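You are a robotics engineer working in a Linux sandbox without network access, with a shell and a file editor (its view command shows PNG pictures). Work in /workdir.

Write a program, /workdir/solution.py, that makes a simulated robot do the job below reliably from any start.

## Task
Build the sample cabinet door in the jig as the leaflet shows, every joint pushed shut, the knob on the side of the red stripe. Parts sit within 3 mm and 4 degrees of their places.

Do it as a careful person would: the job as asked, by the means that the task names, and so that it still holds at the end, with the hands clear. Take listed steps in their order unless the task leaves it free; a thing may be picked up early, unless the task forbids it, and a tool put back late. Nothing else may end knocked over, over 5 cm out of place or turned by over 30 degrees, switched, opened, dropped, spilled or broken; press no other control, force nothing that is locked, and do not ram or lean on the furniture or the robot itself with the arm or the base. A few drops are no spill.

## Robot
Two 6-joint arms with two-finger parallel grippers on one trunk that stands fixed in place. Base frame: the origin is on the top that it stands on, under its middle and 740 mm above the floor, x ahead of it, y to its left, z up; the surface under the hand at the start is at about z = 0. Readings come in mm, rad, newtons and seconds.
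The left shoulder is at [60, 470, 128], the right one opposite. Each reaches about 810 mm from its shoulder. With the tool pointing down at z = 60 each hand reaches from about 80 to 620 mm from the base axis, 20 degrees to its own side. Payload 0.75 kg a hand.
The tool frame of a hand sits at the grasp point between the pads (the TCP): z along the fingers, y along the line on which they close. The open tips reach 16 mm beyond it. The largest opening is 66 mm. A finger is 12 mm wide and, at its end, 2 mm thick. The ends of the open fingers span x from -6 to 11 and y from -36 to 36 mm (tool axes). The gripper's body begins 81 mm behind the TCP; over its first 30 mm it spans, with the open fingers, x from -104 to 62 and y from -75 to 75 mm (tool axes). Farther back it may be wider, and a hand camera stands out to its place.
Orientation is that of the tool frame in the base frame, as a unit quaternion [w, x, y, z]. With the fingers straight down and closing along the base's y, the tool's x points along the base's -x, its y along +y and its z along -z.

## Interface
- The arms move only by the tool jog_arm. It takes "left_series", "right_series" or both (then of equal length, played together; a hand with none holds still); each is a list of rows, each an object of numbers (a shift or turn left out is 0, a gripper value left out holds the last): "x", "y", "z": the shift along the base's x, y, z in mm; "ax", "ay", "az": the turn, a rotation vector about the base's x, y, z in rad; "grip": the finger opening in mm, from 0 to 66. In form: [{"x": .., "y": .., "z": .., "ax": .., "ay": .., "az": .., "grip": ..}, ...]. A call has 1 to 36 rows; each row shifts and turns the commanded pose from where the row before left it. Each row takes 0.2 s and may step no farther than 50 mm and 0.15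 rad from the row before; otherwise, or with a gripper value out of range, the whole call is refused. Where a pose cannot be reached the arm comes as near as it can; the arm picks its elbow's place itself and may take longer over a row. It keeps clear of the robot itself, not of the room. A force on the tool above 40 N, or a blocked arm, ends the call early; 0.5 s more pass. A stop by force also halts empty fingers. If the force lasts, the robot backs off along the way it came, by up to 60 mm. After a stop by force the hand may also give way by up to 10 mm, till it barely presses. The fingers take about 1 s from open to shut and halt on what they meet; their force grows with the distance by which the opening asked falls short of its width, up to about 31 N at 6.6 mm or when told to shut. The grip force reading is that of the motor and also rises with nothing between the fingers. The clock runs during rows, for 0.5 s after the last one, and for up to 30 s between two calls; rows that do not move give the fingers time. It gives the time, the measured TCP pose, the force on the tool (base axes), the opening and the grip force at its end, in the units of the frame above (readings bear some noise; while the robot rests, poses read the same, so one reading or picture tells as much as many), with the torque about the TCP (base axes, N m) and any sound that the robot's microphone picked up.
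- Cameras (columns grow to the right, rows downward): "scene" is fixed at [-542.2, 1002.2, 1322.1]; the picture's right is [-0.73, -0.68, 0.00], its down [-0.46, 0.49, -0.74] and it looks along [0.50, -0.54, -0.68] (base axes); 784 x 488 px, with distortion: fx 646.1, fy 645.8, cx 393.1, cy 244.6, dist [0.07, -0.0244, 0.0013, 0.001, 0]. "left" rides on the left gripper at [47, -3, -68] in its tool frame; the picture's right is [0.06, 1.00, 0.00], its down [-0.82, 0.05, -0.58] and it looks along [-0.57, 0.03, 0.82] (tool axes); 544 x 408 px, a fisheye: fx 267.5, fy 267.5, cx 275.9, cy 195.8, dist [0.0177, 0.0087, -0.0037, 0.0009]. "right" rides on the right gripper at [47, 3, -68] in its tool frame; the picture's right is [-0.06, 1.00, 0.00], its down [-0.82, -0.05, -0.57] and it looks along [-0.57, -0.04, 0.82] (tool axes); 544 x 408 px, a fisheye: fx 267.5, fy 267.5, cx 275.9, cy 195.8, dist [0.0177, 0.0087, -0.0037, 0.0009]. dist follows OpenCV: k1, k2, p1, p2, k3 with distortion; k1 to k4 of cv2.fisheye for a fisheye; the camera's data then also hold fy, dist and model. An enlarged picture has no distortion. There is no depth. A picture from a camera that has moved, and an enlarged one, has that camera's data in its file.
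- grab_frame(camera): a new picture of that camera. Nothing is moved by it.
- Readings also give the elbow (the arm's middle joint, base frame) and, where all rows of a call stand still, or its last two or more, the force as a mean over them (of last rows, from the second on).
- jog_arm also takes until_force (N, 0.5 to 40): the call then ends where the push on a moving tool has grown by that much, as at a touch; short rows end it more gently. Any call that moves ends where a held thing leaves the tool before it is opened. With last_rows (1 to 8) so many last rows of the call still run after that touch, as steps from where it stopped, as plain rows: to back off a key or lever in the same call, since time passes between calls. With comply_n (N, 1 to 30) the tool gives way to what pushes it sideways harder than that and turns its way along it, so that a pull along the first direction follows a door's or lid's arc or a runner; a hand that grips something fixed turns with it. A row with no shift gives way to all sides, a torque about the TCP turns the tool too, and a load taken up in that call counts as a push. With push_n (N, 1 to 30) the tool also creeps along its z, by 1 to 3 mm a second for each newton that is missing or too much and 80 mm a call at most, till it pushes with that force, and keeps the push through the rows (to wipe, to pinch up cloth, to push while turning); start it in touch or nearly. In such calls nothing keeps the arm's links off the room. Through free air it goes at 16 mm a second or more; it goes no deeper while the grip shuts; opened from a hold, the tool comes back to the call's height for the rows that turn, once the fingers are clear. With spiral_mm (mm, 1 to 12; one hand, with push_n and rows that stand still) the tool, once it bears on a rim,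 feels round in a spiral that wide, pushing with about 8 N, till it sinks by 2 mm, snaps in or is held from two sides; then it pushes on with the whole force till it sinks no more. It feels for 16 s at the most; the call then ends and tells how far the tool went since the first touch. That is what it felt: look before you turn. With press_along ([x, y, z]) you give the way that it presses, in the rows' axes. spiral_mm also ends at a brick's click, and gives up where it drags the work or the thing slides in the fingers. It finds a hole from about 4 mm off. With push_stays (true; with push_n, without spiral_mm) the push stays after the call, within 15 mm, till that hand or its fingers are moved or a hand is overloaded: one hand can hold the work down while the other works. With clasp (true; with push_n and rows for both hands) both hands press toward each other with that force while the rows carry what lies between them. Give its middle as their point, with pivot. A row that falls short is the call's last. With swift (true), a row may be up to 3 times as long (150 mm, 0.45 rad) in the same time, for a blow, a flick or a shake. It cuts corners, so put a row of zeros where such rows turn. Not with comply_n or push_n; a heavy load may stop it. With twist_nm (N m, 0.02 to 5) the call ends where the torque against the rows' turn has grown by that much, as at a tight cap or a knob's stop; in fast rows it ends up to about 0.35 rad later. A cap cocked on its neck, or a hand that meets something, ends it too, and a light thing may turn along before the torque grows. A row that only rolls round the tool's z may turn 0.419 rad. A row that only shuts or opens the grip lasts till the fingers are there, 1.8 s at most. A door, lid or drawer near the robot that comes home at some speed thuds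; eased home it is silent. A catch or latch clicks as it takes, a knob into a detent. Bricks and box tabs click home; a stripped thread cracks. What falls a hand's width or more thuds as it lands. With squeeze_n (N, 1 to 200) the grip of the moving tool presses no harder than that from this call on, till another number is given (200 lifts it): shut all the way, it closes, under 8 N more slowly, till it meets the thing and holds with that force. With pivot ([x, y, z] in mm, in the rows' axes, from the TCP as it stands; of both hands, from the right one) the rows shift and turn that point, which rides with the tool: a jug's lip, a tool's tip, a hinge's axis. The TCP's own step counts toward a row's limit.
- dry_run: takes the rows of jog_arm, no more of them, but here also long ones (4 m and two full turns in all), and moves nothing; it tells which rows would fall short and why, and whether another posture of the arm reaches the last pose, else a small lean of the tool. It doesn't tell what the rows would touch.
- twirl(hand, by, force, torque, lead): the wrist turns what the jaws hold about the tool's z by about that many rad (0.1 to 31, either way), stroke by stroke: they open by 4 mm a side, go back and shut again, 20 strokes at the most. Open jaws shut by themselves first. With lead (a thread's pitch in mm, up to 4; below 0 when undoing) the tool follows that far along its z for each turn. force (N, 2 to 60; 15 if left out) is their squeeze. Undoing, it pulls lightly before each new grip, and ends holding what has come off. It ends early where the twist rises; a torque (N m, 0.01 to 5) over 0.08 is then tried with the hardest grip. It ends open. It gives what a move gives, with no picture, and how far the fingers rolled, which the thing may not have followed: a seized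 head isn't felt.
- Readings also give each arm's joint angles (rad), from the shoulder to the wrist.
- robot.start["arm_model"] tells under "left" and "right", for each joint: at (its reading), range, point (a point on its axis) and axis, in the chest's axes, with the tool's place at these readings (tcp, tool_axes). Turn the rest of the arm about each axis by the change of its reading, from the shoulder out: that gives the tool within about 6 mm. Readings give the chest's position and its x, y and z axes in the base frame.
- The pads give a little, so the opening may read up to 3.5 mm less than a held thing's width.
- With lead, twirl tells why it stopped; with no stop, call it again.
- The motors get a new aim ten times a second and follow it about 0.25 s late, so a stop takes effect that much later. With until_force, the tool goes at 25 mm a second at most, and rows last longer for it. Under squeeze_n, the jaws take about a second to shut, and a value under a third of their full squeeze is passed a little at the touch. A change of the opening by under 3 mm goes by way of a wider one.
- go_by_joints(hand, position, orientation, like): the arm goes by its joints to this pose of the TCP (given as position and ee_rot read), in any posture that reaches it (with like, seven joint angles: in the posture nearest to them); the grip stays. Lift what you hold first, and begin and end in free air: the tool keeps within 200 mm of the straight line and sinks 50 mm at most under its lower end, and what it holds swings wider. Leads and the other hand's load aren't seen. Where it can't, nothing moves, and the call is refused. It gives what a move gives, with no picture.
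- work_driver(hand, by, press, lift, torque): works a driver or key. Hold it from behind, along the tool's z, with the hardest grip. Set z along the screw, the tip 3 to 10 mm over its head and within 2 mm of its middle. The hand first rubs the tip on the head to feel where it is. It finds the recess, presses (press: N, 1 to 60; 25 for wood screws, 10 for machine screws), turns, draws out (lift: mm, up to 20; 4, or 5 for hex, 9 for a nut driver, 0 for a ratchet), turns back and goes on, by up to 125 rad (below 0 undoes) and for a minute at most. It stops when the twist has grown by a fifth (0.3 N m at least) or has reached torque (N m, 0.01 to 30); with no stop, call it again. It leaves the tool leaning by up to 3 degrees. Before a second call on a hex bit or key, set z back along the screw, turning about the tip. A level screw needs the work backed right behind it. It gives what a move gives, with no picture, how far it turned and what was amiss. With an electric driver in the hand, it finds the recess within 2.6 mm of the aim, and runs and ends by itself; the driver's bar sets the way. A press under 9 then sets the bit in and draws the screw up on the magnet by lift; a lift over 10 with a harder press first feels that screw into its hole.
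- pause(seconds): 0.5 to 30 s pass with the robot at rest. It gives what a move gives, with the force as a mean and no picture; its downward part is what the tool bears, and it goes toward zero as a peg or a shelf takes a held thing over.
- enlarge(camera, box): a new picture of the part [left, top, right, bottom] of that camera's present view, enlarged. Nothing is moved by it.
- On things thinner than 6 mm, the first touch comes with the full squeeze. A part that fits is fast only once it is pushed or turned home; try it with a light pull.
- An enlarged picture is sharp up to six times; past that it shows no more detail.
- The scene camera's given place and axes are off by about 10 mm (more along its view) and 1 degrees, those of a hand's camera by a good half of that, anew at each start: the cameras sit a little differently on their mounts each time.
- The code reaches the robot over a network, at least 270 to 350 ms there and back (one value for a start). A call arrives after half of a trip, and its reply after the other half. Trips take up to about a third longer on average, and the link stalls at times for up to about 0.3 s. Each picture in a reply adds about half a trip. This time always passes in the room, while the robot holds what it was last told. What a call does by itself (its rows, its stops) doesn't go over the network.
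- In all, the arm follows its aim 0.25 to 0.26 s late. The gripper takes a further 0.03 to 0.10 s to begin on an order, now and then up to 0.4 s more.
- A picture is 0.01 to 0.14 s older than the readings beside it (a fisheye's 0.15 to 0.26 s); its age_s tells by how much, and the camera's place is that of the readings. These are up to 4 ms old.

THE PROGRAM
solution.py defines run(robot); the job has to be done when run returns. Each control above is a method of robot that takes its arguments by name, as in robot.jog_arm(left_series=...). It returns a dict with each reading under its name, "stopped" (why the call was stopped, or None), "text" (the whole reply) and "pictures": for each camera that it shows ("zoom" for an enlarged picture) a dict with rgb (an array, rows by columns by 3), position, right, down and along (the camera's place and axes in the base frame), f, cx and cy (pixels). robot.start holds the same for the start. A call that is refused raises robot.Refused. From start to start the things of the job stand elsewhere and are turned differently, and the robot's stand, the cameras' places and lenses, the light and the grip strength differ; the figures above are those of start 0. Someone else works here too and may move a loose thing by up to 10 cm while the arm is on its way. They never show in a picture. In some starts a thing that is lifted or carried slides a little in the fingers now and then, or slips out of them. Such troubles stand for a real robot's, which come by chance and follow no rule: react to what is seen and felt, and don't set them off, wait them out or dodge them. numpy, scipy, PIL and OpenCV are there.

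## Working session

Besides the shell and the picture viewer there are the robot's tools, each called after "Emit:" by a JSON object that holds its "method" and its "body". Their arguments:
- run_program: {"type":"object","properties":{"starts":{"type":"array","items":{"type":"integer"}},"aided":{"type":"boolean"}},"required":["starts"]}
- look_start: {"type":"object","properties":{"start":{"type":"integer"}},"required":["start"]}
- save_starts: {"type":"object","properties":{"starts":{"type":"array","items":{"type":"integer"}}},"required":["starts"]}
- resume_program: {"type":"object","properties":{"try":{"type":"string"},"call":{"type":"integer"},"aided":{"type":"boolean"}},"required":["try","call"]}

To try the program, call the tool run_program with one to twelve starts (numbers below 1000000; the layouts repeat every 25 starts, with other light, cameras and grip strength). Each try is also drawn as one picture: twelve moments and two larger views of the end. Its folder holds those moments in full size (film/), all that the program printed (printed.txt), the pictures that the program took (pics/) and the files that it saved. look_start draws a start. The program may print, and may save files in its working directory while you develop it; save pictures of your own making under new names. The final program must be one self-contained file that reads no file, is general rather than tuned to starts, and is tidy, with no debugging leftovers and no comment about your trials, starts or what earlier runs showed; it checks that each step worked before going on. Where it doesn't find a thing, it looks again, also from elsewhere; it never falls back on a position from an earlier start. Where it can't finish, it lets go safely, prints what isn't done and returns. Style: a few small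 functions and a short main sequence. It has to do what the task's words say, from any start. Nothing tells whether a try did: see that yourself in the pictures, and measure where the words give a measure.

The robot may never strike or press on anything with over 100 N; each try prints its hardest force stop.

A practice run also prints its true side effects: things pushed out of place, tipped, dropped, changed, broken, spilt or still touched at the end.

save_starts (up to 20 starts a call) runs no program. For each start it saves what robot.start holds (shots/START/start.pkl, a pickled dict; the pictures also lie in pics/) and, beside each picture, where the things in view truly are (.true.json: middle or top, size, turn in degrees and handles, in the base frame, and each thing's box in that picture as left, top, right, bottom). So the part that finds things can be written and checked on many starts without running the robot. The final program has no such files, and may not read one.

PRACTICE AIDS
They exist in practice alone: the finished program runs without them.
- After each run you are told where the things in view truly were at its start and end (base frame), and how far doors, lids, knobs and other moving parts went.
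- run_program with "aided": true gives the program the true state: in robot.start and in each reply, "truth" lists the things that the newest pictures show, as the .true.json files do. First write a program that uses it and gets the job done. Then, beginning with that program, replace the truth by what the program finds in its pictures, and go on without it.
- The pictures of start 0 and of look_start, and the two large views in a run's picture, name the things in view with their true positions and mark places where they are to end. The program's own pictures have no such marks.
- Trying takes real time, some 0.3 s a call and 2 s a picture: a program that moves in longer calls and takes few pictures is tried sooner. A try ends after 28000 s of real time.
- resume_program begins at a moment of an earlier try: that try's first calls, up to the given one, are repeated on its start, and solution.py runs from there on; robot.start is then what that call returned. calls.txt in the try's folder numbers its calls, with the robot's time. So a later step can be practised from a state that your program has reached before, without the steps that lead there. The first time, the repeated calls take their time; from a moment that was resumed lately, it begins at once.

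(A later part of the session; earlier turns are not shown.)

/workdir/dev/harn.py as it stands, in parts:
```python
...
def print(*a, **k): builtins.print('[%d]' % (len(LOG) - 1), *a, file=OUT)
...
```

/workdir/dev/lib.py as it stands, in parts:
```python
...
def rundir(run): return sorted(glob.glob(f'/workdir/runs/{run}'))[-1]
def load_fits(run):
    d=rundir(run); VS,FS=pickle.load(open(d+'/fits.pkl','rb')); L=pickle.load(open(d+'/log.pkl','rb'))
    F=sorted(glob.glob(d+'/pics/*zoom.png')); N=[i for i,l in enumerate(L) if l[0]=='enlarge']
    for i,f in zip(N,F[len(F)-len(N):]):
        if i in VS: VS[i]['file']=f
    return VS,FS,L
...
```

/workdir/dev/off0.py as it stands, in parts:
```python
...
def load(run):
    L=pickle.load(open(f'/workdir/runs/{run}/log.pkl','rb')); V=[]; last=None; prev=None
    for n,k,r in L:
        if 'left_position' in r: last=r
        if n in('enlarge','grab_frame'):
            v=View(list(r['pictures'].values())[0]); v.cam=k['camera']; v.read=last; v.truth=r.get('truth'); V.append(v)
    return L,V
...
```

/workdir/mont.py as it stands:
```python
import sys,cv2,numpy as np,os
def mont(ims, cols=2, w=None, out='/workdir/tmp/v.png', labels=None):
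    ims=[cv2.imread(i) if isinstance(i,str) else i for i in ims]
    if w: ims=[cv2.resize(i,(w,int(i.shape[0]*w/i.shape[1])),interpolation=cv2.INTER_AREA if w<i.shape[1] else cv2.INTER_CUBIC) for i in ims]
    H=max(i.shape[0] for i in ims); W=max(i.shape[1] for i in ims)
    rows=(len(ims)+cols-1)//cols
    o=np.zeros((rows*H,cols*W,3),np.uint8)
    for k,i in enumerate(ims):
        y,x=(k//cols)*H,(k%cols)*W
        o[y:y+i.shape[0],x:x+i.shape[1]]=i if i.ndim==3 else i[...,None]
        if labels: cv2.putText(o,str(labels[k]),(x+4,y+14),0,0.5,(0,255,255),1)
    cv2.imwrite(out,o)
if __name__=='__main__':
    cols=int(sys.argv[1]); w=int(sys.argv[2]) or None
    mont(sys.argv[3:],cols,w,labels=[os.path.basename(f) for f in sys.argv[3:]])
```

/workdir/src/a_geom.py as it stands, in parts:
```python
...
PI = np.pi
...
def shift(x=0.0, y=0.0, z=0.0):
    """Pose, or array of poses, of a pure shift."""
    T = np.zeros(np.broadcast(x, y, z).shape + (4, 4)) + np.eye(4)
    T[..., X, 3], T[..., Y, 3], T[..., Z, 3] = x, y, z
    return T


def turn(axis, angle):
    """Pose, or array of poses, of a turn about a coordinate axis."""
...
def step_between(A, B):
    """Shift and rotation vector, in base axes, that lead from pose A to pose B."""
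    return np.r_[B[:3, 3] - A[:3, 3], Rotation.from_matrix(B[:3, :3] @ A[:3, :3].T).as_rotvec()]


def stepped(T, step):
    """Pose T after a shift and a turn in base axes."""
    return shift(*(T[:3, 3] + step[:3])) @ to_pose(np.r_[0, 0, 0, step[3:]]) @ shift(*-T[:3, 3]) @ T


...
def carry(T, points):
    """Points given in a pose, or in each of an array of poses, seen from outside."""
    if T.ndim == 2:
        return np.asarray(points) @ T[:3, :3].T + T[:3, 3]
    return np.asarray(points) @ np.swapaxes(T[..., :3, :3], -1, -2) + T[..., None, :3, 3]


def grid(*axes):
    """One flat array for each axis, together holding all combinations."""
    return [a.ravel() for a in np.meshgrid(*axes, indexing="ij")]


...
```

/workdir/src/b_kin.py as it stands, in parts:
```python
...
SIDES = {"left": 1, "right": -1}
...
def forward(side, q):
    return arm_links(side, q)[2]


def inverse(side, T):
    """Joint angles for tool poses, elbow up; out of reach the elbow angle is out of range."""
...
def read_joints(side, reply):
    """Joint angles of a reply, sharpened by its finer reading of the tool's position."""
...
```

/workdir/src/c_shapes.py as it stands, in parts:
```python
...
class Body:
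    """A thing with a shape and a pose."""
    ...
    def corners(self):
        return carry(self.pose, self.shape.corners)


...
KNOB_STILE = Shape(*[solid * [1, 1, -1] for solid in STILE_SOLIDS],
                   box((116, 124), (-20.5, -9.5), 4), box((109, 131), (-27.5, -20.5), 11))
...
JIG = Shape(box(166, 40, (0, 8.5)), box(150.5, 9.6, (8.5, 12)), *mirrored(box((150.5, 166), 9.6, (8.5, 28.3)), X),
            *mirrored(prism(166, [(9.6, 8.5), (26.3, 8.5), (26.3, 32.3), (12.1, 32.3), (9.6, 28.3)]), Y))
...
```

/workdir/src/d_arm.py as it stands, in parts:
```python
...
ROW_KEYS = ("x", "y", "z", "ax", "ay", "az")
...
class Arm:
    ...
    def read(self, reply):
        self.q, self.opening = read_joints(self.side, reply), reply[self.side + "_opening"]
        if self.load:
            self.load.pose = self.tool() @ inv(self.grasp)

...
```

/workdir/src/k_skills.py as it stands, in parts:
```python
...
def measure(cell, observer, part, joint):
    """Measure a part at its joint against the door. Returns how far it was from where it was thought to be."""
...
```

```bash
cd /workdir && cat > tmp/t31.py <<'E'
import pickle,re,collections
for run in ('015_start9','015_start3','015_start22'):
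    L=pickle.load(open(f'runs/{run}/log.pkl','rb'))
    keys=collections.Counter(k for n,a,r in L for k in r)
    if run.endswith('9'): print(dict(keys)); print(L[140][2]['text'][:1200])
    for i,(n,a,r) in enumerate(L):
        t=r.get('text','')
        m=re.findall(r'[^\n]*(?:sound|click|thud|heard)[^\n]*',t)
        if m: print(run,i,m)
L=pickle.load(open(f'runs/015_start22/log.pkl','rb'))
for i in list(range(228,236))+[300,304,383,387,465,547,627]:
    n,a,r=L[i]; print(i,n,r.get('right_position'),r.get('right_force'),r.get('right_opening'),[(t['centre'],t['yaw'],t.get('tilt')) for t in r.get('truth') or [] if t['name']=='plain stile'])
E
python tmp/t31.py
```

```text
{'stopped': 805, 'text': 805, 'time_s': 615, 'left_position': 615, 'left_ee_rot': 615, 'left_force': 615, 'left_moment': 615, 'left_opening': 615, 'left_finger_force': 615, 'left_joint angles': 615, 'left_elbow': 615, 'right_position': 615, 'right_ee_rot': 615, 'right_force': 615, 'right_moment': 615, 'right_opening': 615, 'right_finger_force': 615, 'right_joint angles': 615, 'right_elbow': 615, 'chest position': 615, 'chest axes': 615, 'truth': 805, 'pictures': 805, 'arm_model': 1, "left joints allow a turn about the tool's z of": 279, "right joints allow a turn about the tool's z of": 335, 'left_mean force': 48, 'right_mean force': 48, '1.49 times; it has an f, cx and cy of its own': 4, '1.02 times; it has an f, cx and cy of its own': 16, '3.56 times; it has an f, cx and cy of its own': 1, '4.25 times; it has an f, cx and cy of its own': 1, '3.32 times; it has an f, cx and cy of its own': 1, '3.68 times; it has an f, cx and cy of its own': 1, '3.06 times; it has an f, cx and cy of its own': 3, '2.45 times; it has an f, cx and cy of its own': 1, '2.50 times; it has an f, cx and cy of its own': 2, '3.01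 times; it has an f, cx and cy of its own': 1, '2.34 times; it has an f, cx and cy of its own': 2, '1.19 times; it has an f, cx and cy of its own': 1, '0.96 times; it has an f, cx and cy of its own': 1, '1.59 times; it has an f, cx and cy of its own': 4, '1.25 times; it has an f, cx and cy of its own': 2, '1.22 times; it has an f, cx and cy of its own': 1, '1.01 times; it has an f, cx and cy of its own': 2, '0.90 times; it has an f, cx and cy of its own': 2, '1.32 times; it has an f, cx and cy of its own': 1, '1.10 times; it has an f, cx and cy of its own': 1, '1.27 times; it has an f, cx and cy of its own': 5, '0.88 times; it has an f, cx and cy of its own': 1, '1.65 times; it has an f, cx and cy of its own': 1, '1.58 times; it has an f, cx and cy of its own': 1, '0.86 times; it has an f, cx and cy of its own': 1, '1.34 times; it has an f, cx and cy of its own': 1, '1.11 times; it has an f, cx and cy of its own': 3, '1.26 times; it has an f, cx and cy of its own': 1, '0.84 times; it has an f, cx and cy of its own': 1, '1.40 times; it has an f, cx and cy of its own': 2, '1.38 times; it has an f, cx and cy of its own': 1, '1.36 times; it has an f, cx and cy of its own': 1, '1.60 times; it has an f, cx and cy of its own': 1, '1.44 times; it has an f, cx and cy of its own': 3, '3.49 times; it has an f, cx and cy of its own': 1, '2.91 times; it has an f, cx and cy of its own': 1, '0.47 times; it has an f, cx and cy of its own': 14, '2.99 times; it has an f, cx and cy of its own': 1, '2.75 times; it has an f, cx and cy of its own': 1, '2.95 times; it has an f, cx and cy of its own': 1, '2.17 times; it has an f, cx and cy of its own': 6, '2.49 times; it has an f, cx and cy of its own': 1, '2.96 times; it has an f, cx and cy of its own': 1, '1.50 times; it has an f, cx and cy of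 its own': 1, '2.18 times; it has an f, cx and cy of its own': 2, '1.75 times; it has an f, cx and cy of its own': 1, '2.32 times; it has an f, cx and cy of its own': 1, '1.76 times; it has an f, cx and cy of its own': 2, '2.26 times; it has an f, cx and cy of its own': 3, '1.89 times; it has an f, cx and cy of its own': 1, '2.88 times; it has an f, cx and cy of its own': 1, '1.90 times; it has an f, cx and cy of its own': 1, '2.33 times; it has an f, cx and cy of its own': 3, '1.77 times; it has an f, cx and cy of its own': 1, '2.70 times; it has an f, cx and cy of its own': 1, '2.20 times; it has an f, cx and cy of its own': 2, '1.67 times; it has an f, cx and cy of its own': 1, '2.72 times; it has an f, cx and cy of its own': 1, '2.86 times; it has an f, cx and cy of its own': 1, '2.67 times; it has an f, cx and cy of its own': 1, '1.84 times; it has an f, cx and cy of its own': 1, '3.03 times; it has an f, cx and cy of its own': 1, '2.28 times; it has an f, cx and cy of its own': 1, '1.95 times; it has an f, cx and cy of its own': 1, '2.48 times; it has an f, cx and cy of its own': 1, '1.52 times; it has an f, cx and cy of its own': 2, '1.48 times; it has an f, cx and cy of its own': 2, '2.64 times; it has an f, cx and cy of its own': 1, '2.12 times; it has an f, cx and cy of its own': 1, '2.36 times; it has an f, cx and cy of its own': 1, '1.18 times; it has an f, cx and cy of its own': 2, '1.09 times; it has an f, cx and cy of its own': 1, '2.00 times; it has an f, cx and cy of its own': 1, '1.08 times; it has an f, cx and cy of its own': 1, '1.17 times; it has an f, cx and cy of its own': 1, '1.88 times; it has an f, cx and cy of its own': 2, '2.24 times; it has an f, cx and cy of its own': 2, '0.63 times; it has an f, cx and cy of its own': 1, '2.42 times; it has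 an f, cx and cy of its own': 1, '1.85 times; it has an f, cx and cy of its own': 2, '2.41 times; it has an f, cx and cy of its own': 2, '1.00 times; it has an f, cx and cy of its own': 1, '2.25 times; it has an f, cx and cy of its own': 1, '0.64 times; it has an f, cx and cy of its own': 2, '1.91 times; it has an f, cx and cy of its own': 1, '0.77 times; it has an f, cx and cy of its own': 1, '3.05 times; it has an f, cx and cy of its own': 1, '2.02 times; it has an f, cx and cy of its own': 1, '1.46 times; it has an f, cx and cy of its own': 1, '2.16 times; it has an f, cx and cy of its own': 1, '1.13 times; it has an f, cx and cy of its own': 2, '1.82 times; it has an f, cx and cy of its own': 1, '2.15 times; it has an f, cx and cy of its own': 1, '2.13 times; it has an f, cx and cy of its own': 1, '1.96 times; it has an f, cx and cy of its own': 1, '1.54 times; it has an f, cx and cy of its own': 1, '2.14 times; it has an f, cx and cy of its own': 1, '2.30 times; it has an f, cx and cy of its own': 1, '1.78 times; it has an f, cx and cy of its own': 1, '0.78 times; it has an f, cx and cy of its own': 1, '2.66 times; it has an f, cx and cy of its own': 1, '1.29 times; it has an f, cx and cy of its own': 1, '1.15 times; it has an f, cx and cy of its own': 2, '1.37 times; it has an f, cx and cy of its own': 2, '1.20 times; it has an f, cx and cy of its own': 1, '1.12 times; it has an f, cx and cy of its own': 2, '1.21 times; it has an f, cx and cy of its own': 1, '1.39 times; it has an f, cx and cy of its own': 4, '1.53 times; it has an f, cx and cy of its own': 2, '1.16 times; it has an f, cx and cy of its own': 1, '1.07 times; it has an f, cx and cy of its own': 1, '1.30 times; it has an f, cx and cy of its own': 1}
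time_s: 380.0
left_position: [381.0, 157.9, 113.8]
left_ee_rot: [0.261, 0.75, 0.398, -0.46]
left_force: [-1.5, 0.9, 1.7]
left_moment: [0.03, 0.1, -0.1]
left_opening: 65.9
left_finger_force: 0.1
left_joint angles: [0.368, 0.496, 0.0, 1.646, 1.082, 1.484, -2.194]
left_elbow: [241.4, 401.9, 363.7]
right_position: [310.8, 24.2, 47.0]
right_ee_rot: [-0.004, 0.698, 0.716, -0.006]
right_force: [-8.8, -16.0, -4.9]
right_moment: [0.28, -0.18, 0.02]
right_opening: 18.4
right_finger_force: 33.4
right_joint angles: [1.096, 0.813, 0.0, 0.906, 0.012, 1.429, 2.639]
right_elbow: [177.1, -237.8, 292.2]
right joints allow a turn about the tool's z of: [0.349, -5.585]
chest position: [-0.1, -0.1, 127.8]
chest axes: [[1.0, 0.0, 0.0], [0.0, 1.0, 0.0], [0.0, 0.0, 1.0]]
228 jog_arm [257.8, -11.0, 57.7] [2.0, 4.5, 5.5] 28.8 [([260.0, -20.0, 32.0], 90.0, 0)]
229 jog_arm [257.7, -10.7, 54.4] [1.9, 4.4, 6.2] 28.8 [([260.0, -20.0, 32.0], 90.0, 0)]
230 jog_arm [257.8, -10.5, 51.0] [1.4, 4.1, 7.2] 28.8 [([260.0, -20.0, 32.0], 90.0, 0)]
231 jog_arm [257.7, -10.6, 50.8] [0.3, 2.4, 6.5] 18.3 [([260.0, -20.0, 32.0], 90.0, 0)]
232 jog_arm [257.5, -10.4, 100.4] [3.9, 8.4, 4.4] 0.0 [([260.0, -20.0, 32.0], 90.0, 0)]
233 jog_arm [257.5, -10.6, 99.9] [3.1, 8.2, 4.0] 0.0 [([260.0, -20.0, 32.0], 90.0, 0)]
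234 jog_arm [257.0, -11.1, 101.5] [-2.8, -10.0, -5.8] 0.0 [([260.0, -20.0, 32.0], 90.0, 0)]
235 jog_arm [257.1, -10.4, 102.6] [-3.0, -9.7, -6.1] 29.0 [([260.0, -20.0, 32.0], 90.0, 0)]
300 enlarge None None None [([260.0, -20.0, 32.0], 90.0, 0)]
304 enlarge None None None [([260.0, -20.0, 32.0], 90.0, 0)]
383 enlarge None None None [([260.0, -20.0, 32.0], 90.0, 0)]
387 enlarge None None None [([260.0, -20.0, 32.0], 90.0, 0)]
465 enlarge None None None [([260.0, -20.0, 32.0], 90.0, 0)]
547 enlarge None None None [([260.0, -20.0, 32.0], 90.0, 0)]
627 enlarge None None None [([260.0, -20.0, 32.0], 90.0, 0)]
```

```bash
cd /workdir && cat > dev/acc.py <<'E'
# acc.py RUN... : error of measure() fits against truth, in the jig frame
exec(open('/workdir/dev/lib.py').read())
def true_jig(J):
    x,y=J[:2,3]; yaw=np.arctan2(J[1,0],J[0,0])
    return shift(round((x-10)/50)*50+10,round((y+20)/50)*50-20)@turn(Z,np.sign(yaw)*PI/2)
def truth_at(L,call,name,near):
    c=[t for t in L[call][2].get('truth') or [] if name.split()[-1] in t['name'].split()[-1] and name in t['name']]
    return min(c,key=lambda t:norm(near-t['centre'])) if c else None
def centre(b): return carry(b.pose,(b.shape.corners.min(0)+b.shape.corners.max(0))/2+([0,-.5,0] if b.shape is KNOB_STILE else 0))
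def errors(L,F,T):
    jig=[b for b in T if isinstance(b,Body) and b.shape is JIG][0]; part=T[F['slacks'][-1][0][0]]; JT=true_jig(jig.pose)
    t=truth_at(L,F['call'],part.name,centre(part))
    if t is None: return part,None,None
    true=carry(inv(JT),np.array(t['centre'],float)); return part,carry(inv(jig.pose),centre(part))-true,true
if __name__=='__main__':
  for run in sys.argv[1:]:
    VS,FS,L=load_fits(run); first=True
    for F in FS:
        if len(F['slacks'])<3: continue
        T=[Body(t[0],eval(t[1]),P) if isinstance(t,tuple) else None for t,P in zip(F['things'],F['after'])]
        T0=[Body(t[0],eval(t[1]),P) if isinstance(t,tuple) else None for t,P in zip(F['things'],F['before'])]
        jig=[b for b in T if b and b.shape is JIG][0]
        if first: print(run,'jig err',(step_between(true_jig(jig.pose),jig.pose)*[1,1,1,57,57,57]).round(1)); first=False
        part,e,true=errors(L,F,T); e0=errors(L,F,T0)[1]
        if e is not None: print(F['call'],part.name[:9].ljust(9),len(F['slacks']),'true',true.round(),'prior err',e0.round(1),'fit err',e.round(1))
E
python dev/acc.py 015_start9 015_start3 015_start22
```

```text
015_start9 jig err [ 1.9 -1.3  0.1  0.2 -0.8 -0. ]
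102 plain sti 4 true [-1.  1. 80.] prior err [ 1.8 -0.9 -9.5] fit err [-2.5 -0.3 -3.4]
112 plain sti 4 true [ 2.  2. 77.] prior err [-2.2 -1.7 -2.9] fit err [-1.9 -0.1  0.7]
121 plain sti 4 true [ 3. -1. 67.] prior err [-2.9  1.3  5.3] fit err [-1.  -0.3  1.1]
131 plain sti 4 true [ 1.  2. 68.] prior err [-0.7 -2.   2.7] fit err [-1.1  1.   1.4]
153 plain sti 3 true [ 0.  0. 32.] prior err [0. 0. 0.] fit err [-0.7 -0.2 -0.3]
220 end rail  4 true [128.   0. 150.] prior err [ 1.4  0.5 -4.8] fit err [-0.2  1.9 -0.1]
229 end rail  4 true [129.  -1. 150.] prior err [0.7 1.4 0.1] fit err [0.  1.6 1.4]
254 end rail  3 true [130.   0. 112.] prior err [-0.  0. -0.] fit err [-0.8  0.5  0.1]
308 end rail  4 true [-128.   -4.  155.] prior err [-2.5  2.9 -6.2] fit err [ 0.   2.8 -0.9]
318 end rail  4 true [-131.   -3.  147.] prior err [0.9 1.8 0.9] fit err [0.8 1.  1.1]
338 end rail  4 true [-130.    1.  150.] prior err [-0.1 -0.8 -4.4] fit err [-2.3  2.1 -0.4]
348 end rail  4 true [-129.   -2.  157.] prior err [-1.4  1.3 -9.7] fit err [-1.6  1.3 -7.9]
372 end rail  3 true [-130.   -1.  112.] prior err [0. 1. 0.] fit err [2.3 0.7 0.3]
436 middle ra 4 true [  0.  -3. 155.] prior err [-0.5  2.5 -6. ] fit err [-1.6  2.5 -0.5]
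446 middle ra 4 true [  2.  -1. 150.] prior err [-1.8  1.5  0.6] fit err [-0.3  0.6  0.7]
456 middle ra 4 true [  0.   2. 144.] prior err [ 0.7 -1.6  2.2] fit err [-0.8  0.5  1. ]
467 middle ra 4 true [  1.   0. 147.] prior err [-1.5 -0.3 -0.7] fit err [-0.6  0.8 -1.7]
490 middle ra 3 true [  1.  -1. 112.] prior err [-1.  1. -0.] fit err [-0.6  1.3  0.2]
521 panel     4 true [ 69.  -1. 279.] prior err [-3.8  3.6 -4.4] fit err [-0.8  0.7  0.5]
531 panel     4 true [ 64.   2. 274.] prior err [0.6 0.5 1. ] fit err [0.2 0.2 1.3]
587 panel     3 true [ 66.   0. 112.] prior err [-1.  0. -0.] fit err [-1.   0.  -0.8]
587 panel     3 true [ 66.   0. 112.] prior err [-1.  0. -0.] fit err [-1.3 -0.3 -1.1]
655 panel     4 true [-62.  -1. 274.] prior err [-4.   3.8 -1.3] fit err [-1.   1.4  0.4]
664 panel     4 true [-64.   2. 274.] prior err [-0.9  0.5  3.3] fit err [-1.   0.5  2.5]
720 panel     3 true [-66.  -1. 112.] prior err [1. 1. 0.] fit err [ 1.   1.  -1.4]
752 knob stil 4 true [  5. -12. 228.] prior err [-4.9  2.4 -0.7] fit err [-1.1  1.   0.4]
761 knob stil 4 true [ -1. -11. 234.] prior err [ 0.6  2.1 -3.6] fit err [-0.   0.6 -1.5]
771 knob stil 4 true [  2. -10. 231.] prior err [-2.6  1.  -1.8] fit err [-1.3  1.6 -0.3]
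780 knob stil 4 true [  0. -10. 224.] prior err [0.5 0.8 4.7] fit err [0.3 1.6 2.6]
803 knob stil 3 true [  0. -10. 192.] prior err [0.  0.5 0. ] fit err [-0.4  0.5 -0.3]
015_start3 jig err [ 5.2 -4.5 -0.6  0.  -1.  -0.3]
190 plain sti 4 true [ 3.  1. 75.] prior err [-2.8 -0.3 -5. ] fit err [-4.1  1.6 -0.2]
200 plain sti 4 true [ 2.  0. 77.] prior err [-2.5  1.  -5.1] fit err [ 0.6 -1.7 -2.5]
211 plain sti 4 true [-2.  4. 79.] prior err [ 1.  -2.5 -5.2] fit err [-2.1  0.3 -0.1]
222 plain sti 4 true [ 1.  0. 79.] prior err [-1.5  0.2 -4.2] fit err [-1.7  1.2  1.3]
244 plain sti 3 true [ 0.  0. 32.] prior err [ 0.  0. -0.] fit err [-2.1  0.4  0.1]
309 end rail  4 true [133.  -3. 143.] prior err [-1.9  3.8  3.8] fit err [-1.5  1.6  1. ]
321 end rail  4 true [131.   2. 151.] prior err [-0.6 -1.2 -5.9] fit err [-0.1  1.2 -0. ]
331 end rail  4 true [129.  -2. 147.] prior err [-0.5  3.2  0.9] fit err [0.  2.1 0.9]
355 end rail  3 true [130.   0. 112.] prior err [0. 0. 0.] fit err [-1.8  1.1  0.4]
389 end rail  4 true [-127.    1.  154.] prior err [-2.5  0.3 -5.5] fit err [-1.7  2.1 -5. ]
400 end rail  4 true [-126.   -2.  159.] prior err [ -3.7   2.6 -10.4] fit err [ -0.3   2.  -11.9]
410 end rail  4 true [-131.   -1.  160.] prior err [  1.1   1.7 -12.2] fit err [ -0.3   2.7 -11.2]
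410 end rail  4 true [-131.   -1.  160.] prior err [  1.1   1.7 -12.2] fit err [0.4 1.5 0.1]
419 end rail  4 true [-133.    0.  146.] prior err [2.2 0.4 3.5] fit err [1.  2.  2.2]
444 end rail  3 true [-131.    0.  112.] prior err [1. 0. 0.] fit err [0.8 0.7 0. ]
510 middle ra 4 true [ -1.  -1. 153.] prior err [-0.3  2.6 -4.5] fit err [1.3 1.2 0.3]
520 middle ra 4 true [ -4.   0. 149.] prior err [2.5 0.8 0.3] fit err [1.9 0.6 0.7]
544 middle ra 3 true [  0.   0. 112.] prior err [0. 0. 0.] fit err [0.5 0.2 0.2]
576 panel     4 true [ 63.  -4. 274.] prior err [2.8 6.1 0.9] fit err [1.  1.2 0.3]
586 panel     4 true [ 64.   4. 275.] prior err [ 1.4  0.2 -0.4] fit err [ 0.6 -0.3  0.8]
608 panel     4 true [ 64.   3. 272.] prior err [ 1.6 -0.4  0.7] fit err [ 0.9 -0.3  0.9]
629 panel     4 true [ 64.   5. 275.] prior err [ 0.3 -1.3 -0.5] fit err [ 1.3 -0.2 -0.3]
639 panel     4 true [ 66.   3. 277.] prior err [-0.4  0.6 -1.9] fit err [ 0.2  0.1 -0.4]
663 panel     4 true [ 65.   4. 274.] prior err [-0.1 -1.2  0.6] fit err [ 0.9 -0.6  1. ]
720 panel     3 true [ 67.   0. 112.] prior err [-2.  0. -0.] fit err [-1.5 -0.  -0.2]
791 panel     4 true [-64.   0. 275.] prior err [-2.6  2.6 -0.1] fit err [-0.8  0.9  0.1]
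801 panel     4 true [-64.   3. 275.] prior err [-2.3  0.8 -0.1] fit err [-2.1  0.8  0.4]
824 panel     4 true [-62.   3. 277.] prior err [-1.6  0.1 -1.5] fit err [-1.1  1.2 -0.2]
834 panel     4 true [-66.   0. 276.] prior err [ 0.3  2.3 -1.6] fit err [ 0.   2.7 -1.2]
890 panel     3 true [-65.   0. 112.] prior err [ 0.  0. -0.] fit err [-0.   0.  -0.4]
922 knob stil 4 true [  4. -12. 227.] prior err [-4.4  3.2 -0.7] fit err [ 0.5  0.3 -0.2]
931 knob stil 4 true [ -2.  -9. 228.] prior err [0.8 0.  0.3] fit err [ 0.9 -0.1  0.9]
954 knob stil 3 true [  0. -10. 192.] prior err [ 0.   0.5 -0. ] fit err [-0.3  0.8  0.1]
015_start22 jig err [-3.7 -1.1  0.7 -0.1 -0.5  0. ]
101 plain sti 4 true [-1. -1. 79.] prior err [-0.3  0.8 -7.5] fit err [ 2.8  3.3 -1.1]
110 plain sti 4 true [-5. -3. 73.] prior err [ 5.1  2.9 -0.4] fit err [ 2.  -0.1  0.8]
119 plain sti 4 true [-4.  2. 71.] prior err [ 2.9 -1.6  0.6] fit err [ 0.9 -0.6  1. ]
129 plain sti 4 true [ 0. -1. 73.] prior err [-0.1  1.3 -1.2] fit err [ 1.8  0.  -0.7]
150 plain sti 3 true [ 0.  0. 32.] prior err [ 0.  0. -0.] fit err [1.5 2.3 2.7]
657 plain sti 4 true [-1. -1. 78.] prior err [ 0.9  0.4 -7.5] fit err [ 2.3  4.1 -1.8]
668 plain sti 4 true [-4. -4. 72.] prior err [ 4.   4.3 -0.5] fit err [2.5 1.1 1.2]
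678 plain sti 4 true [-3. -1. 75.] prior err [ 2.7  1.6 -2.3] fit err [ 0.3  1.4 -0.7]
688 plain sti 4 true [-1.  0. 77.] prior err [ 1.3 -0.8 -7. ] fit err [ 2.9 -1.5 -2.5]
710 plain sti 3 true [-1.  0. 32.] prior err [ 1.  0. -0.] fit err [2.1 2.1 2.6]
```

```bash
cd /workdir && cat > tmp/t32.py <<'E'
import pickle,sys,numpy as np
L=pickle.load(open(f'runs/{sys.argv[1]}/log.pkl','rb')); s=sys.argv[2]
for i in range(int(sys.argv[3]),int(sys.argv[4])):
    n,a,r=L[i]
    if n=='jog_arm':
        rows=a.get(s+'_series'); d=np.round([sum(x.get(k,0) for x in rows) for k in 'xyz'],1) if rows else ''
        print(i,r['time_s'],r[s+'_position'],r[s+'_force'],len(rows or []) or '',d)
E
python tmp/t32.py 015_start3 right 178 233; echo; python tmp/t32.py 015_start9 right 326 350
```

```text
178 393.0 [307.7, -26.1, 103.1] [1.7, 3.7, 4.4] 10 [-123.9  118.4  -23.3]
179 394.3 [307.7, -26.3, 82.5] [2.5, 3.6, 4.7] 2 [ -2.1   0.7 -20. ]
180 395.3 [306.0, -23.1, 84.2] [-4.0, -8.7, -7.1] 1 [ 1.3  5.1 19.7]
181 396.3 [307.2, -21.7, 87.0] [-1.2, -1.4, -5.9] 1 [3.6 0.1 5. ]
182 397.3 [308.6, -22.3, 87.1] [-3.4, -3.6, -7.0] 1 [0.9 0.4 2.1]
183 403.7 [309.3, -21.5, 89.4] [3.8, 6.4, -2.7]  
186 411.7 [309.9, -21.3, 91.0] [3.4, 5.9, -2.6]  
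187 418.5 [310.2, -21.2, 92.2] [3.4, 4.3, -1.6]  
191 421.4 [309.9, -22.5, 87.9] [9.4, 17.0, 1.1] 1 [-2.3 -2.  -2.7]
192 422.4 [308.6, -21.9, 89.2] [1.1, 0.9, -4.7] 1 [-0.8  2.1  4.2]
193 424.4 [308.2, -21.7, 90.2] [-0.1, 1.1, -5.7]  
196 431.8 [308.7, -20.7, 92.5] [1.7, 3.4, -3.0]  
197 438.0 [308.7, -20.1, 93.6] [1.7, 4.2, -2.7]  
201 441.0 [311.3, -15.3, 92.5] [-10.9, -18.5, -5.0] 1 [  3.7   3.5 -13.1]
202 442.0 [312.1, -16.6, 93.1] [0.9, 2.2, -4.0] 1 [ 0.2 -2.  12.6]
203 448.2 [312.5, -16.6, 93.9] [0.8, 2.9, -3.2]  
204 454.2 [312.8, -16.7, 94.6] [2.0, 2.5, -1.5]  
207 462.8 [312.9, -16.8, 95.6] [1.5, 1.3, -2.1]  
208 470.0 [313.3, -16.7, 96.0] [1.4, 2.0, -1.6]  
212 472.9 [310.5, -21.5, 85.1] [11.1, 18.9, -0.4] 1 [-3.  -3.6 -4.2]
213 473.9 [309.3, -21.4, 85.1] [2.5, 3.5, -8.6] 1 [-0.1  2.2  6.7]
214 474.9 [309.1, -20.2, 91.7] [9.2, 15.8, -0.9] 1 [1.2 0.2 3.8]
215 476.3 [309.2, -20.2, 92.0] [8.0, 15.0, -2.7]  
218 484.5 [309.3, -20.1, 94.2] [6.0, 10.8, -3.2]  
219 491.6 [309.9, -20.0, 96.1] [2.5, 5.9, -3.5]  
223 494.7 [309.8, -24.8, 90.1] [-8.2, -15.1, -3.6] 2 [ -1.2  -3.3 -21.8]
224 495.7 [307.9, -24.6, 81.5] [-8.2, -15.3, -1.7] 1 [-1.2  1.1 -8.8]
225 497.1 [310.9, -23.0, 77.9] [-11.1, -17.6, -3.5] 3 [ 4.4 -0.  -3.6]
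226 498.5 [310.4, -22.7, 75.4] [-2.6, -3.5, 0.8] 3 [-4.  -1.5 -6.3]
227 499.9 [309.6, -23.3, 71.1] [3.2, 6.1, 4.4] 3 [-0.5 -0.6 -3.9]
228 501.3 [309.1, -24.0, 67.9] [2.9, 4.0, 3.8] 3 [ 0.   0.  -3.5]
229 502.9 [309.4, -23.6, 65.2] [2.0, 2.8, 3.9] 3 [ 0.   0.  -3.5]
230 504.3 [309.4, -23.2, 60.8] [3.1, 4.5, 4.8] 3 [ 0.   0.  -3.5]
231 508.7 [310.0, -17.5, 49.0] [6.9, 14.7, 7.6] 18 [ 3.9  5.9 -2.9]
232 510.5 [310.1, -17.5, 48.9] [-7.6, -13.3, 11.1] 5 [ -4.5  -3.9 -22.5]

326 766.8 [312.0, 158.8, 183.7] [11.4, 20.5, 9.0] 3 [ 0.   0.  -3.9]
327 768.1 [311.9, 158.7, 183.8] [-3.7, -6.7, -3.0] 2 [-0.7  1.3  1.5]
328 769.9 [311.6, 159.0, 201.6] [-12.5, -23.7, -8.4] 5 [ 1.1  1.1 11.2]
329 771.0 [310.1, 158.2, 206.6] [-5.4, -11.7, -7.3] 1 [-4.  -2.8 20.3]
330 772.1 [310.2, 157.8, 200.8] [10.4, 20.2, 4.3] 1 [ 1.9 -1.2 -3.5]
331 777.9 [310.6, 157.7, 202.2] [3.5, 7.2, 0.0]  
334 786.5 [310.9, 157.5, 204.0] [2.4, 5.8, -0.7]  
335 793.8 [311.1, 157.5, 205.1] [1.9, 4.5, -0.2]  
339 797.0 [310.2, 155.8, 195.3] [13.7, 27.3, 5.1] 1 [-1.7 -3.2  2.4]
340 798.2 [307.6, 155.4, 202.8] [-0.1, 1.6, -6.7] 1 [-1.4 -0.4 11.1]
341 799.5 [307.9, 155.5, 204.1] [0.3, 2.2, -7.3]  
344 808.1 [308.2, 155.1, 209.1] [4.1, 7.5, -2.2]  
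345 815.2 [308.2, 155.0, 212.1] [4.4, 7.9, -1.8]  
349 818.9 [308.8, 154.3, 209.5] [12.3, 23.6, 3.5] 3 [ 1.1 -1.4  2.3]
```

```bash
cd /workdir && cat > dev/sysid.py <<'E'
exec(open('/workdir/dev/lib.py').read())
def history(run,side):
    """per call: time, q, aims (rows), wrench, opening"""
    L=pickle.load(open(rundir(run)+'/log.pkl','rb')); q=read_joints(side,L[0][2]); P=forward(side,q); H=[]; t=0; aim=q
    for i,(n,a,r) in enumerate(L):
        if n!='jog_arm': continue
        rows=a.get(side+'_series') or []; aims=[aim]
        for row in rows:
            P=stepped(P,np.array([row.get(k,0) for k in ROW_KEYS])); aims.append(inverse(side,P))
        q1=read_joints(side,r)
        H.append(dict(i=i,t0=t,t1=r['time_s'],q0=q,q1=q1,aims=np.array(aims),W=np.r_[r[side+'_force'],np.array(r[side+'_moment'])*1000],op=r[side+'_opening'],stop=r['stopped'],grip=any('grip' in x for x in rows)))
        t,q,aim=r['time_s'],q1,aims[-1]
        if r['stopped'] and side in r['stopped']: P=forward(side,q); aim=q
    return H
def jac(side,q):
    T=forward(side,q); return np.array([step_between(T,forward(side,q+d))/1e-5 for d in 1e-5*np.eye(6)]).T
E
cat > tmp/t33.py <<'E'
exec(open('/workdir/dev/sysid.py').read())
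import matplotlib; matplotlib.use('Agg'); import matplotlib.pyplot as plt
fig,ax=plt.subplots(3,6,figsize=(20,10))
for run in ('015_start9','015_start3'):
  for side in SIDES:
    H=history(run,side)
    lead=np.array([h['aims'][-1]-h['q1'] for h in H])*1000; tau=np.array([jac(side,h['q1']).T@h['W'] for h in H])/1000
    lever=np.array([-jac(side,h['q1'])[2] for h in H]); moved=np.array([len(h['aims'])>3 for h in H]); rest=np.array([len(h['aims'])==1 for h in H])
    rate=np.array([(h['q1']-h['q0'])/(h['t1']-h['t0']) for h in H])*1000; mid=np.array([h['aims'][-1]-(h['q1']+h['q0'])/2 for h in H])*1000; long=np.array([h['t1']-h['t0']>4 for h in H])&rest&np.roll(rest,1)
    for j in range(6):
        ax[0,j].plot(lead[:,j],tau[:,j],'.',ms=2); ax[1,j].plot(lever[moved,j],lead[moved,j],'.',ms=3); ax[2,j].plot(mid[long,j],rate[long,j],'.',ms=3)
for j in range(6): ax[0,j].set_title('tau vs lead %d'%j); ax[1,j].set_title('lead vs lever'); ax[2,j].set_title('creep vs lead'); [a.grid() for a in ax[:,j]]
plt.tight_layout(); plt.savefig('tmp/v.png',dpi=80)
E
python tmp/t33.py 2>&1 | tail -3
```

```text
    import matplotlib; matplotlib.use('Agg'); import matplotlib.pyplot as plt
    ^^^^^^^^^^^^^^^^^
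ModuleNotFoundError: No module named 'matplotlib'
```

```bash
cd /workdir && cat >> dev/lib.py <<'E'
def scatter(sets,title='',size=260,lim=None):
    im=np.full((size,size,3),255,np.uint8); A=np.hstack([np.array(s,float) for s in sets])
    lo,hi=(np.percentile(A,.5,axis=1),np.percentile(A,99.5,axis=1)) if lim is None else np.array(lim,float).T; pad=(hi-lo)*.05+1e-9; lo=lo-pad; hi=hi+pad
    f=lambda x,y:(int((x-lo[0])/(hi[0]-lo[0])*size),int(size-(y-lo[1])/(hi[1]-lo[1])*size))
    cv2.line(im,f(0,lo[1]),f(0,hi[1]),(190,190,190)); cv2.line(im,f(lo[0],0),f(hi[0],0),(190,190,190))
    for s,c in zip(sets,[(255,0,0),(0,0,255),(0,160,0),(0,140,200),(160,0,160),(0,0,0)]*9):
        for x,y in zip(*s):
            if np.isfinite(x+y) and abs(x)+abs(y)<1e6: cv2.circle(im,f(x,y),1,c,-1)
    cv2.putText(im,title,(3,12),0,.4,(0,0,0)); cv2.putText(im,'x %.3g..%.3g y %.3g..%.3g'%(lo[0],hi[0],lo[1],hi[1]),(3,size-4),0,.38,(0,0,0)); cv2.rectangle(im,(0,0),(size-1,size-1),(0,0,0))
    return im
E
cat > tmp/t33.py <<'E'
exec(open('/workdir/dev/sysid.py').read())
S=[[[] for j in range(6)] for k in range(3)]
for run in ('015_start9','015_start3'):
  for side in SIDES:
    H=history(run,side)
    lead=np.array([h['aims'][-1]-h['q1'] for h in H])*1000; tau=np.array([jac(side,h['q1']).T@h['W'] for h in H])/1000
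    lever=np.array([-jac(side,h['q1'])[2] for h in H]); moved=np.array([len(h['aims'])>3 for h in H]); rest=np.array([len(h['aims'])==1 for h in H])
    rate=np.array([(h['q1']-h['q0'])/(h['t1']-h['t0']) for h in H])*1000; mid=np.array([h['aims'][-1]-(h['q1']+h['q0'])/2 for h in H])*1000; long=np.array([h['t1']-h['t0']>4 for h in H])&rest&np.roll(rest,1)
    for j in range(6):
        S[0][j].append((lead[:,j],tau[:,j])); S[1][j].append((lever[moved,j],lead[moved,j])); S[2][j].append((mid[long,j],rate[long,j]))
mont([scatter(S[k][j],['tau vs lead','lead vs lever','creep vs lead'][k]+str(j)) for k in range(3) for j in range(6)],6)
E
python tmp/t33.py 2>&1 | tail -3
```

```text
(no output)
```

View /workdir/tmp/v.png

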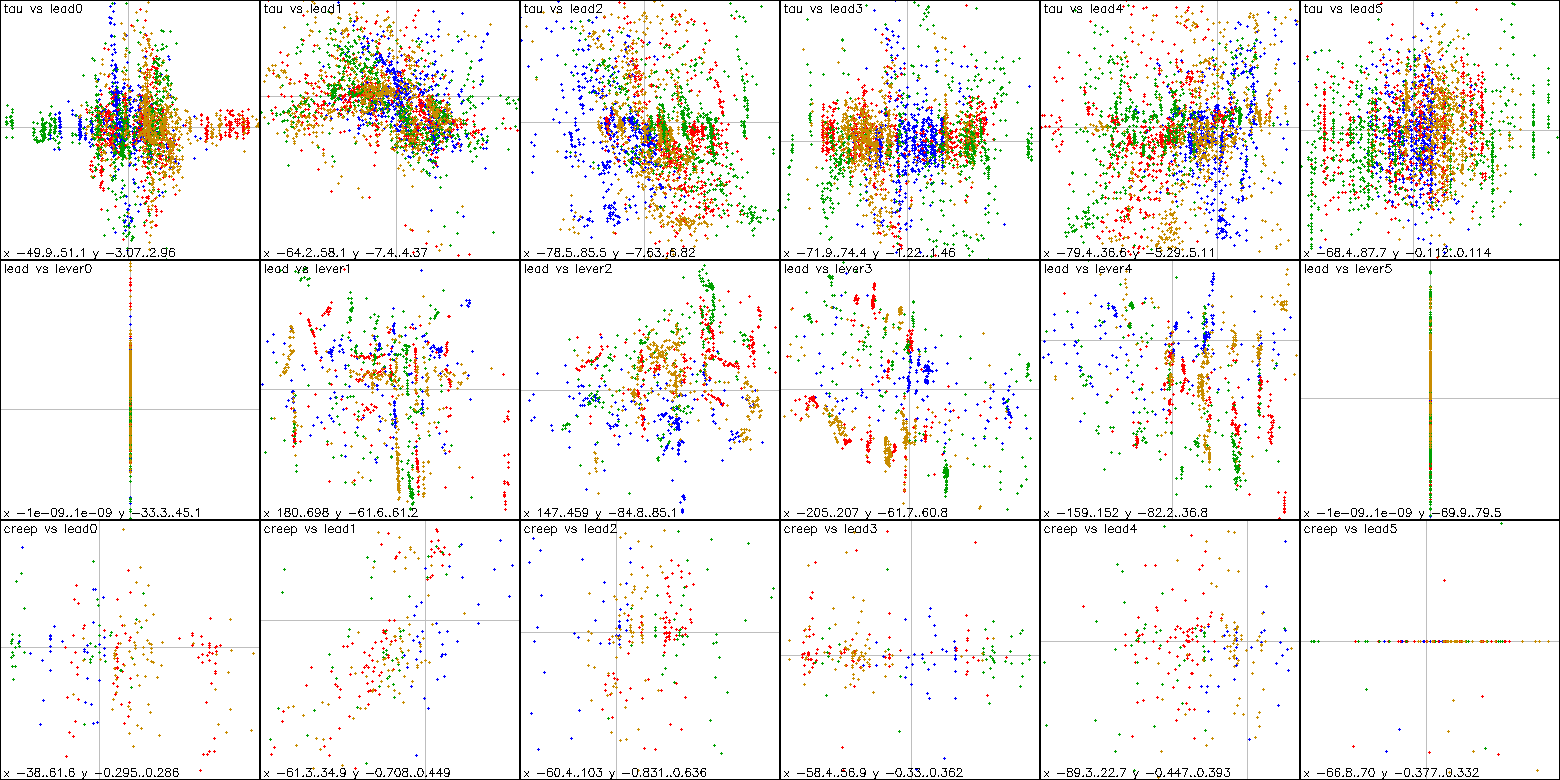

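```bash
cd /workdir && cat > tmp/t34.py <<'E'
exec(open('/workdir/dev/sysid.py').read())
H=history(sys.argv[1],sys.argv[2]); side=sys.argv[2]; last=None
for h in H:
    if len(h['aims'])>1 and int(sys.argv[3])<=h['i']<int(sys.argv[4]):
        d=step_between(forward(side,h['q1']),forward(side,h['aims'][-1]))*[1,1,1,1000,1000,1000]
        print(h['i'],len(h['aims'])-1,round(h['t1']-h['t0'],1),d.round(),'lead',((h['aims'][-1]-h['q1'])*1000).round(),h['W'][:3])
E
python tmp/t34.py 015_start3 right 0 250 | awk 'NR<200' | head -75
```

```text
2 10 2.8 [ -4.  -2.  -2. -13. -10.  -4.] lead [ 14. -20.  21. -23.  -8.   9.] [ 6.   3.5 10.4]
26 27 6.3 [ -1.   3.  -3.  24. -26.   5.] lead [ 13. -15.  37. -22. -53.  17.] [-1.5 -8.4 -5.1]
27 2 1.8 [ -0.   1.  -4.  20. -25.  -3.] lead [ 13. -15.  38. -26. -48.  24.] [-4.4 -7.6 -8.2]
29 2 3.1 [ -0.   1.  -4.  20. -25.  -3.] lead [ 13. -15.  38. -26. -48.  24.] [1.2 3.2 4.2]
32 32 8.4 [-1.  2. -2.  3. 14.  3.] lead [-4.  6. -1. 16. -5. -5.] [ -3.  -12.4  -9.5]
34 14 4.1 [-0. -1. -2. -7. -7. 16.] lead [  2.   1.   2. -11.   4. -17.] [-19.2 -13.4 -12.6]
36 32 7.7 [ -3.  -3.   2.  33. -37.  12.] lead [  6. -44.  52. -15. -55.  12.] [ 7.5 10.3  8.2]
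38 26 6.5 [ -2.  -3.   2.   2. -16.  -7.] lead [  5. -17.  11. -11.  -5.   9.] [ 3.1  3.6 -3.6]
40 14 4.1 [ -0.   2.  -3.  -4. -26.  14.] lead [ 14.  -6.  22. -20. -25.   9.] [ -8.7 -16.   -8.3]
42 18 4.9 [ -4.  -1.   3.  -2. -22.  -7.] lead [  4. -26.  20.  -4. -15.  11.] [16.5  5.1  7.5]
43 18 4.4 [-4.  2. -1. 12. -8. -2.] lead [ -6. -18.  25.  11.  -9.  -7.] [12.3 -4.3  6.7]
45 10 3.3 [ -2.  -1.  -5.  36. -11.  -4.] lead [-14. -31.  50.  22. -44. -24.] [8.9 4.6 8.3]
47 26 6.5 [ -2.  -2.   1.  -9. -17.  -9.] lead [ 15. -15.  11. -24. -10.  15.] [ 1.7  1.3 -0.9]
50 16 4.6 [ -0.   3.  -3.  -7. -10.   6.] lead [  8.  15. -11. -11.  -0.   4.] [ -2.4 -11.7  -2.9]
54 21 5.5 [  0.   0.  -6. -17.   4.   7.] lead [  7.  12.   0. -14.  -2.   2.] [4.  1.6 5.3]
56 19 5.3 [ -3.  -8.  15.  32. -29.  -4.] lead [  8. -30.  -1. -19.  -9.  -0.] [ 1.   2.5 -3.1]
57 18 4.4 [ -0.   3.  -4.  -6. -19.  -4.] lead [ 10.  12.  -8. -28.  -6.  20.] [1.2 3.9 6.4]
63 8 3.0 [  3.   5.   3.   7. -24.  -6.] lead [  6.  10. -25. -18. -12.  10.] [-16.3 -19.8  -2.9]
65 5 2.4 [  2.   1.  19.  19. -40. -21.] lead [  9. -37.   5. -31. -26.  35.] [13.9 14.1 -1.5]
69 18 5.6 [ -4.   1.  -4. -13.  -2.  -8.] lead [ 34. -15.  23. -33.  -6.  31.] [ 6.4 -0.1  5.7]
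88 13 3.5 [ 0.  4.  0. -1. -9.  3.] lead [ 14.   9. -10. -10. -10.   2.] [-6.1 -7.3 -6.7]
90 4 2.2 [ -1.   2.  -4. -11.   2.   2.] lead [  9.   5.   2. -10.  -3.   6.] [2.8 1.4 6.5]
91 1 1.3 [ -6.  -4.  11.  13. -28.   3.] lead [  8. -24.  -9. -15.   1.   5.] [ 1.1  0.1 -6.9]
92 1 1.0 [ -5.  -5.  11.  11. -32.   2.] lead [  6. -26.  -5. -17.  -1.   2.] [-0.8  2.  -8.9]
94 2 2.2 [ -5.  -4.   9.  11. -27.   2.] lead [  6. -24.  -2. -13.  -1.   2.] [ 1.6  2.6 -5.6]
95 1 1.2 [ -2.   2.   0. -10.  -7.   3.] lead [ 13.   2.  -9. -21.   1.  14.] [-8.3 -7.7 -9.4]
96 3 1.4 [ -2.   1.  -1. -12.  -5.   2.] lead [ 12.   2.  -6. -21.   1.  15.] [ 0.3 -3.6 -0.7]
97 3 1.5 [  0.   2.  -5. -11.   1.   1.] lead [ 6.  6.  6. -8. -4.  2.] [ 1.3 -1.4  3.8]
98 3 1.6 [-0.  3. -0.  0. -6.  2.] lead [ 8.  5. -4. -5. -7. -0.] [-4.5 -7.  -5. ]
99 3 1.4 [  1.   2.  -2.  -8. -11.   1.] lead [  7.   7.  -5. -14.  -6.   0.] [-2.9 -5.9 -2.5]
100 3 1.4 [ -0.   2.  -5. -15.  -0.   3.] lead [  7.   7.   2. -13.  -0.   4.] [1.7 0.8 7. ]
101 3 1.5 [  0.   2.  -7. -19.   1.   3.] lead [  6.  10.   2. -14.   1.   3.] [1.6 0.7 7.1]
102 3 1.4 [ -0.   2.  -5. -17.   3.   2.] lead [  7.   8.  -1. -15.   3.  10.] [1.9 0.  7. ]
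103 3 1.4 [-1.  2.  0. -6. -9.  1.] lead [ 10.   3.  -7. -17.  -4.  10.] [-6.6 -9.  -8.7]
104 3 1.4 [  0.   2.   1.  -2. -11.  -2.] lead [  8.   4.  -8. -15.  -7.   7.] [-3.9 -7.9 -5.6]
105 3 1.5 [  1.   3.   1.  -3. -11.  -2.] lead [  7.   6. -12. -16.  -6.   7.] [ -6.3 -10.2  -6.7]
106 3 1.4 [  0.   2.   2.  -2. -10.  -2.] lead [  7.   3. -10. -15.  -4.   9.] [-6.3 -9.6 -6.9]
107 3 1.4 [  0.   2.   1.  -3. -11.  -2.] lead [  8.   4.  -7. -15.  -7.   7.] [ -5.7 -10.   -6.5]
108 3 1.4 [  1.   2.  -0.  -3. -10.  -3.] lead [  7.   5.  -7. -15.  -8.   7.] [-4.  -9.5 -5.8]
109 3 1.4 [  0.   2.   0.  -4. -13.   0.] lead [  7.   4.  -7. -15.  -5.   4.] [-5.5 -8.9 -5. ]
110 3 1.4 [ -0.   2.   0.  -2. -12.  -2.] lead [  8.   2.  -5. -16.  -8.   6.] [ -5.1 -10.7  -6.4]
111 3 1.5 [ -1.   3.  -1.  -5. -11.  -1.] lead [ 11.   5.  -6. -17.  -8.   8.] [-3.2 -6.8 -2.5]
112 2 1.4 [ 1.  2. -1. -2. -8. -2.] lead [  6.   5.  -4. -10.  -8.   3.] [ -5.6 -10.2  -0.1]
118 6 2.2 [ -0.  -1.  -0.  -7. -11. -12.] lead [  6.  -9.  12. -23.  -7.   9.] [-13.2 -13.9 -17.7]
138 2 1.4 [ -2.  -1.  -0.  -2.  -5. -10.] lead [  7. -17.  26. -16. -15.   9.] [-11.3 -14.5 -17.2]
139 11 3.2 [ -9. -11.  13.  18. -29. -10.] lead [  6. -53.  34. -17. -15.   0.] [ 2.3  3.7 -4. ]
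140 2 1.7 [ -9. -10.  12.  17. -27.  -8.] lead [  7. -51.  34. -16. -16.   0.] [ 2.9  3.  -1.5]
141 12 3.2 [ -2.  -2.  -5. -13.   4.  -9.] lead [ 12. -11.  21. -20.  -3.  13.] [7.8 0.5 8.4]
159 16 4.1 [  2.   4.  -1.  -6. -22.   2.] lead [ 10.   6.  -9. -18. -11.  10.] [-13.9 -12.1  -2.4]
161 4 2.1 [  1.   0.  -5. -17. -18.   1.] lead [ 10.   5.   8. -25. -17.  16.] [2.8 3.1 6.2]
162 1 1.0 [  2.   3.  11.   7. -43.  -1.] lead [ 10. -25.   4. -23. -16.  17.] [13.2 10.   0.5]
163 1 1.3 [  3.   4.  16.  14. -44.  -3.] lead [  9. -28.  -9. -20.  -6.  18.] [ 3.5  3.7 -5.2]
164 1 1.0 [  5.   3.  18.  12. -51.  -5.] lead [  7. -31. -11. -25.  -5.  18.] [-1.3 -1.1 -8.2]
166 2 2.1 [  4.   3.  16.  13. -48.  -6.] lead [  7. -29.  -7. -22.  -9.  18.] [-1.  -1.  -6.6]
167 1 1.0 [  2.   2.  13.   8. -42.  -2.] lead [  9. -29.   3. -22. -11.  16.] [ 7.5  6.9 -2.9]
168 3 1.4 [  2.   0.  -1.  -7. -14.  -5.] lead [  4.   3.  -2. -15.  -7.  14.] [5.6 5.4 3.8]
169 3 1.4 [  2.   1.  -3.  -9. -13.  -5.] lead [  4.   9.  -5. -16.  -8.  14.] [4.3 4.7 4.7]
170 3 1.4 [  3.   1.  -4.  -8. -17.  -4.] lead [  5.   9.  -1. -18. -16.  15.] [-1.8 -0.3  4.1]
171 3 1.5 [ -0.   2.  -5. -14. -12.   1.] lead [ 11.  10.   0. -20. -10.  16.] [ 1.  -0.1  4. ]
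172 3 1.6 [  1.   2.  -5. -15. -14.   2.] lead [ 11.  11.  -3. -22.  -9.  17.] [4.7 3.2 5.5]
173 3 1.5 [  0.   2.  -5. -17. -12.   2.] lead [ 11.  11.  -2. -22.  -7.  17.] [3.7 2.2 5.8]
174 3 1.5 [ -0.   2.  -5. -17. -12.   2.] lead [ 11.  10.  -2. -23.  -6.  17.] [3.6 2.  6. ]
175 3 1.4 [ -0.   2.  -4. -17. -14.   3.] lead [ 12.   8.   0. -23.  -8.  18.] [4.3 2.8 6.5]
176 2 1.4 [ -0.   2.  -4. -16. -14.   2.] lead [ 11.   8.  -1. -23.  -7.  18.] [4.  3.  8.3]
177 9 2.6 [  2.   3.  22.  19. -53.   1.] lead [ 10. -39.  -9. -21.  -5.  13.] [-1.1 -1.  -9.2]
178 10 2.9 [  2.   2.  -3.  -9. -17.  -5.] lead [  6.  13. -12. -18.  -2.  14.] [1.7 3.7 4.4]
179 2 1.3 [ -0.   3.  -3.  -8. -18.  -2.] lead [ 11.  10. -10. -19.  -3.  17.] [2.5 3.6 4.7]
180 1 1.0 [  3.   5.  15.  22. -39.  -1.] lead [  9. -19. -20. -24.   0.  14.] [-4.  -8.7 -7.1]
181 1 1.0 [  5.   4.  18.  28. -39.  -3.] lead [  3. -23. -20. -21.  -0.   9.] [-1.2 -1.4 -5.9]
182 1 1.0 [  5.   5.  20.  36. -38.  -2.] lead [  3. -27. -19. -16.  -4.   7.] [-3.4 -3.6 -7. ]
191 1 2.9 [  1.   3.  16.  18. -37.   9.] lead [ 10. -25. -11. -24.   2.   5.] [ 9.4 17.   1.1]
192 1 1.0 [  2.   5.  19.  27. -37.   1.] lead [  9. -26. -18. -19.   3.  11.] [ 1.1  0.9 -4.7]
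201 1 3.0 [  3.   1.   3.  -1. -18. -12.] lead [  3.   2. -13. -17.   3.  18.] [-10.9 -18.5  -5. ]
202 1 1.0 [  2.   1.  15.  19. -32.  -8.] lead [  5. -30.   2. -19.  -5.  16.] [ 0.9  2.2 -4. ]
212 1 2.9 [  0.   2.  19.  23. -42.   4.] lead [ 11. -37.   1. -26.  -5.  11.] [11.1 18.9 -0.4]
```

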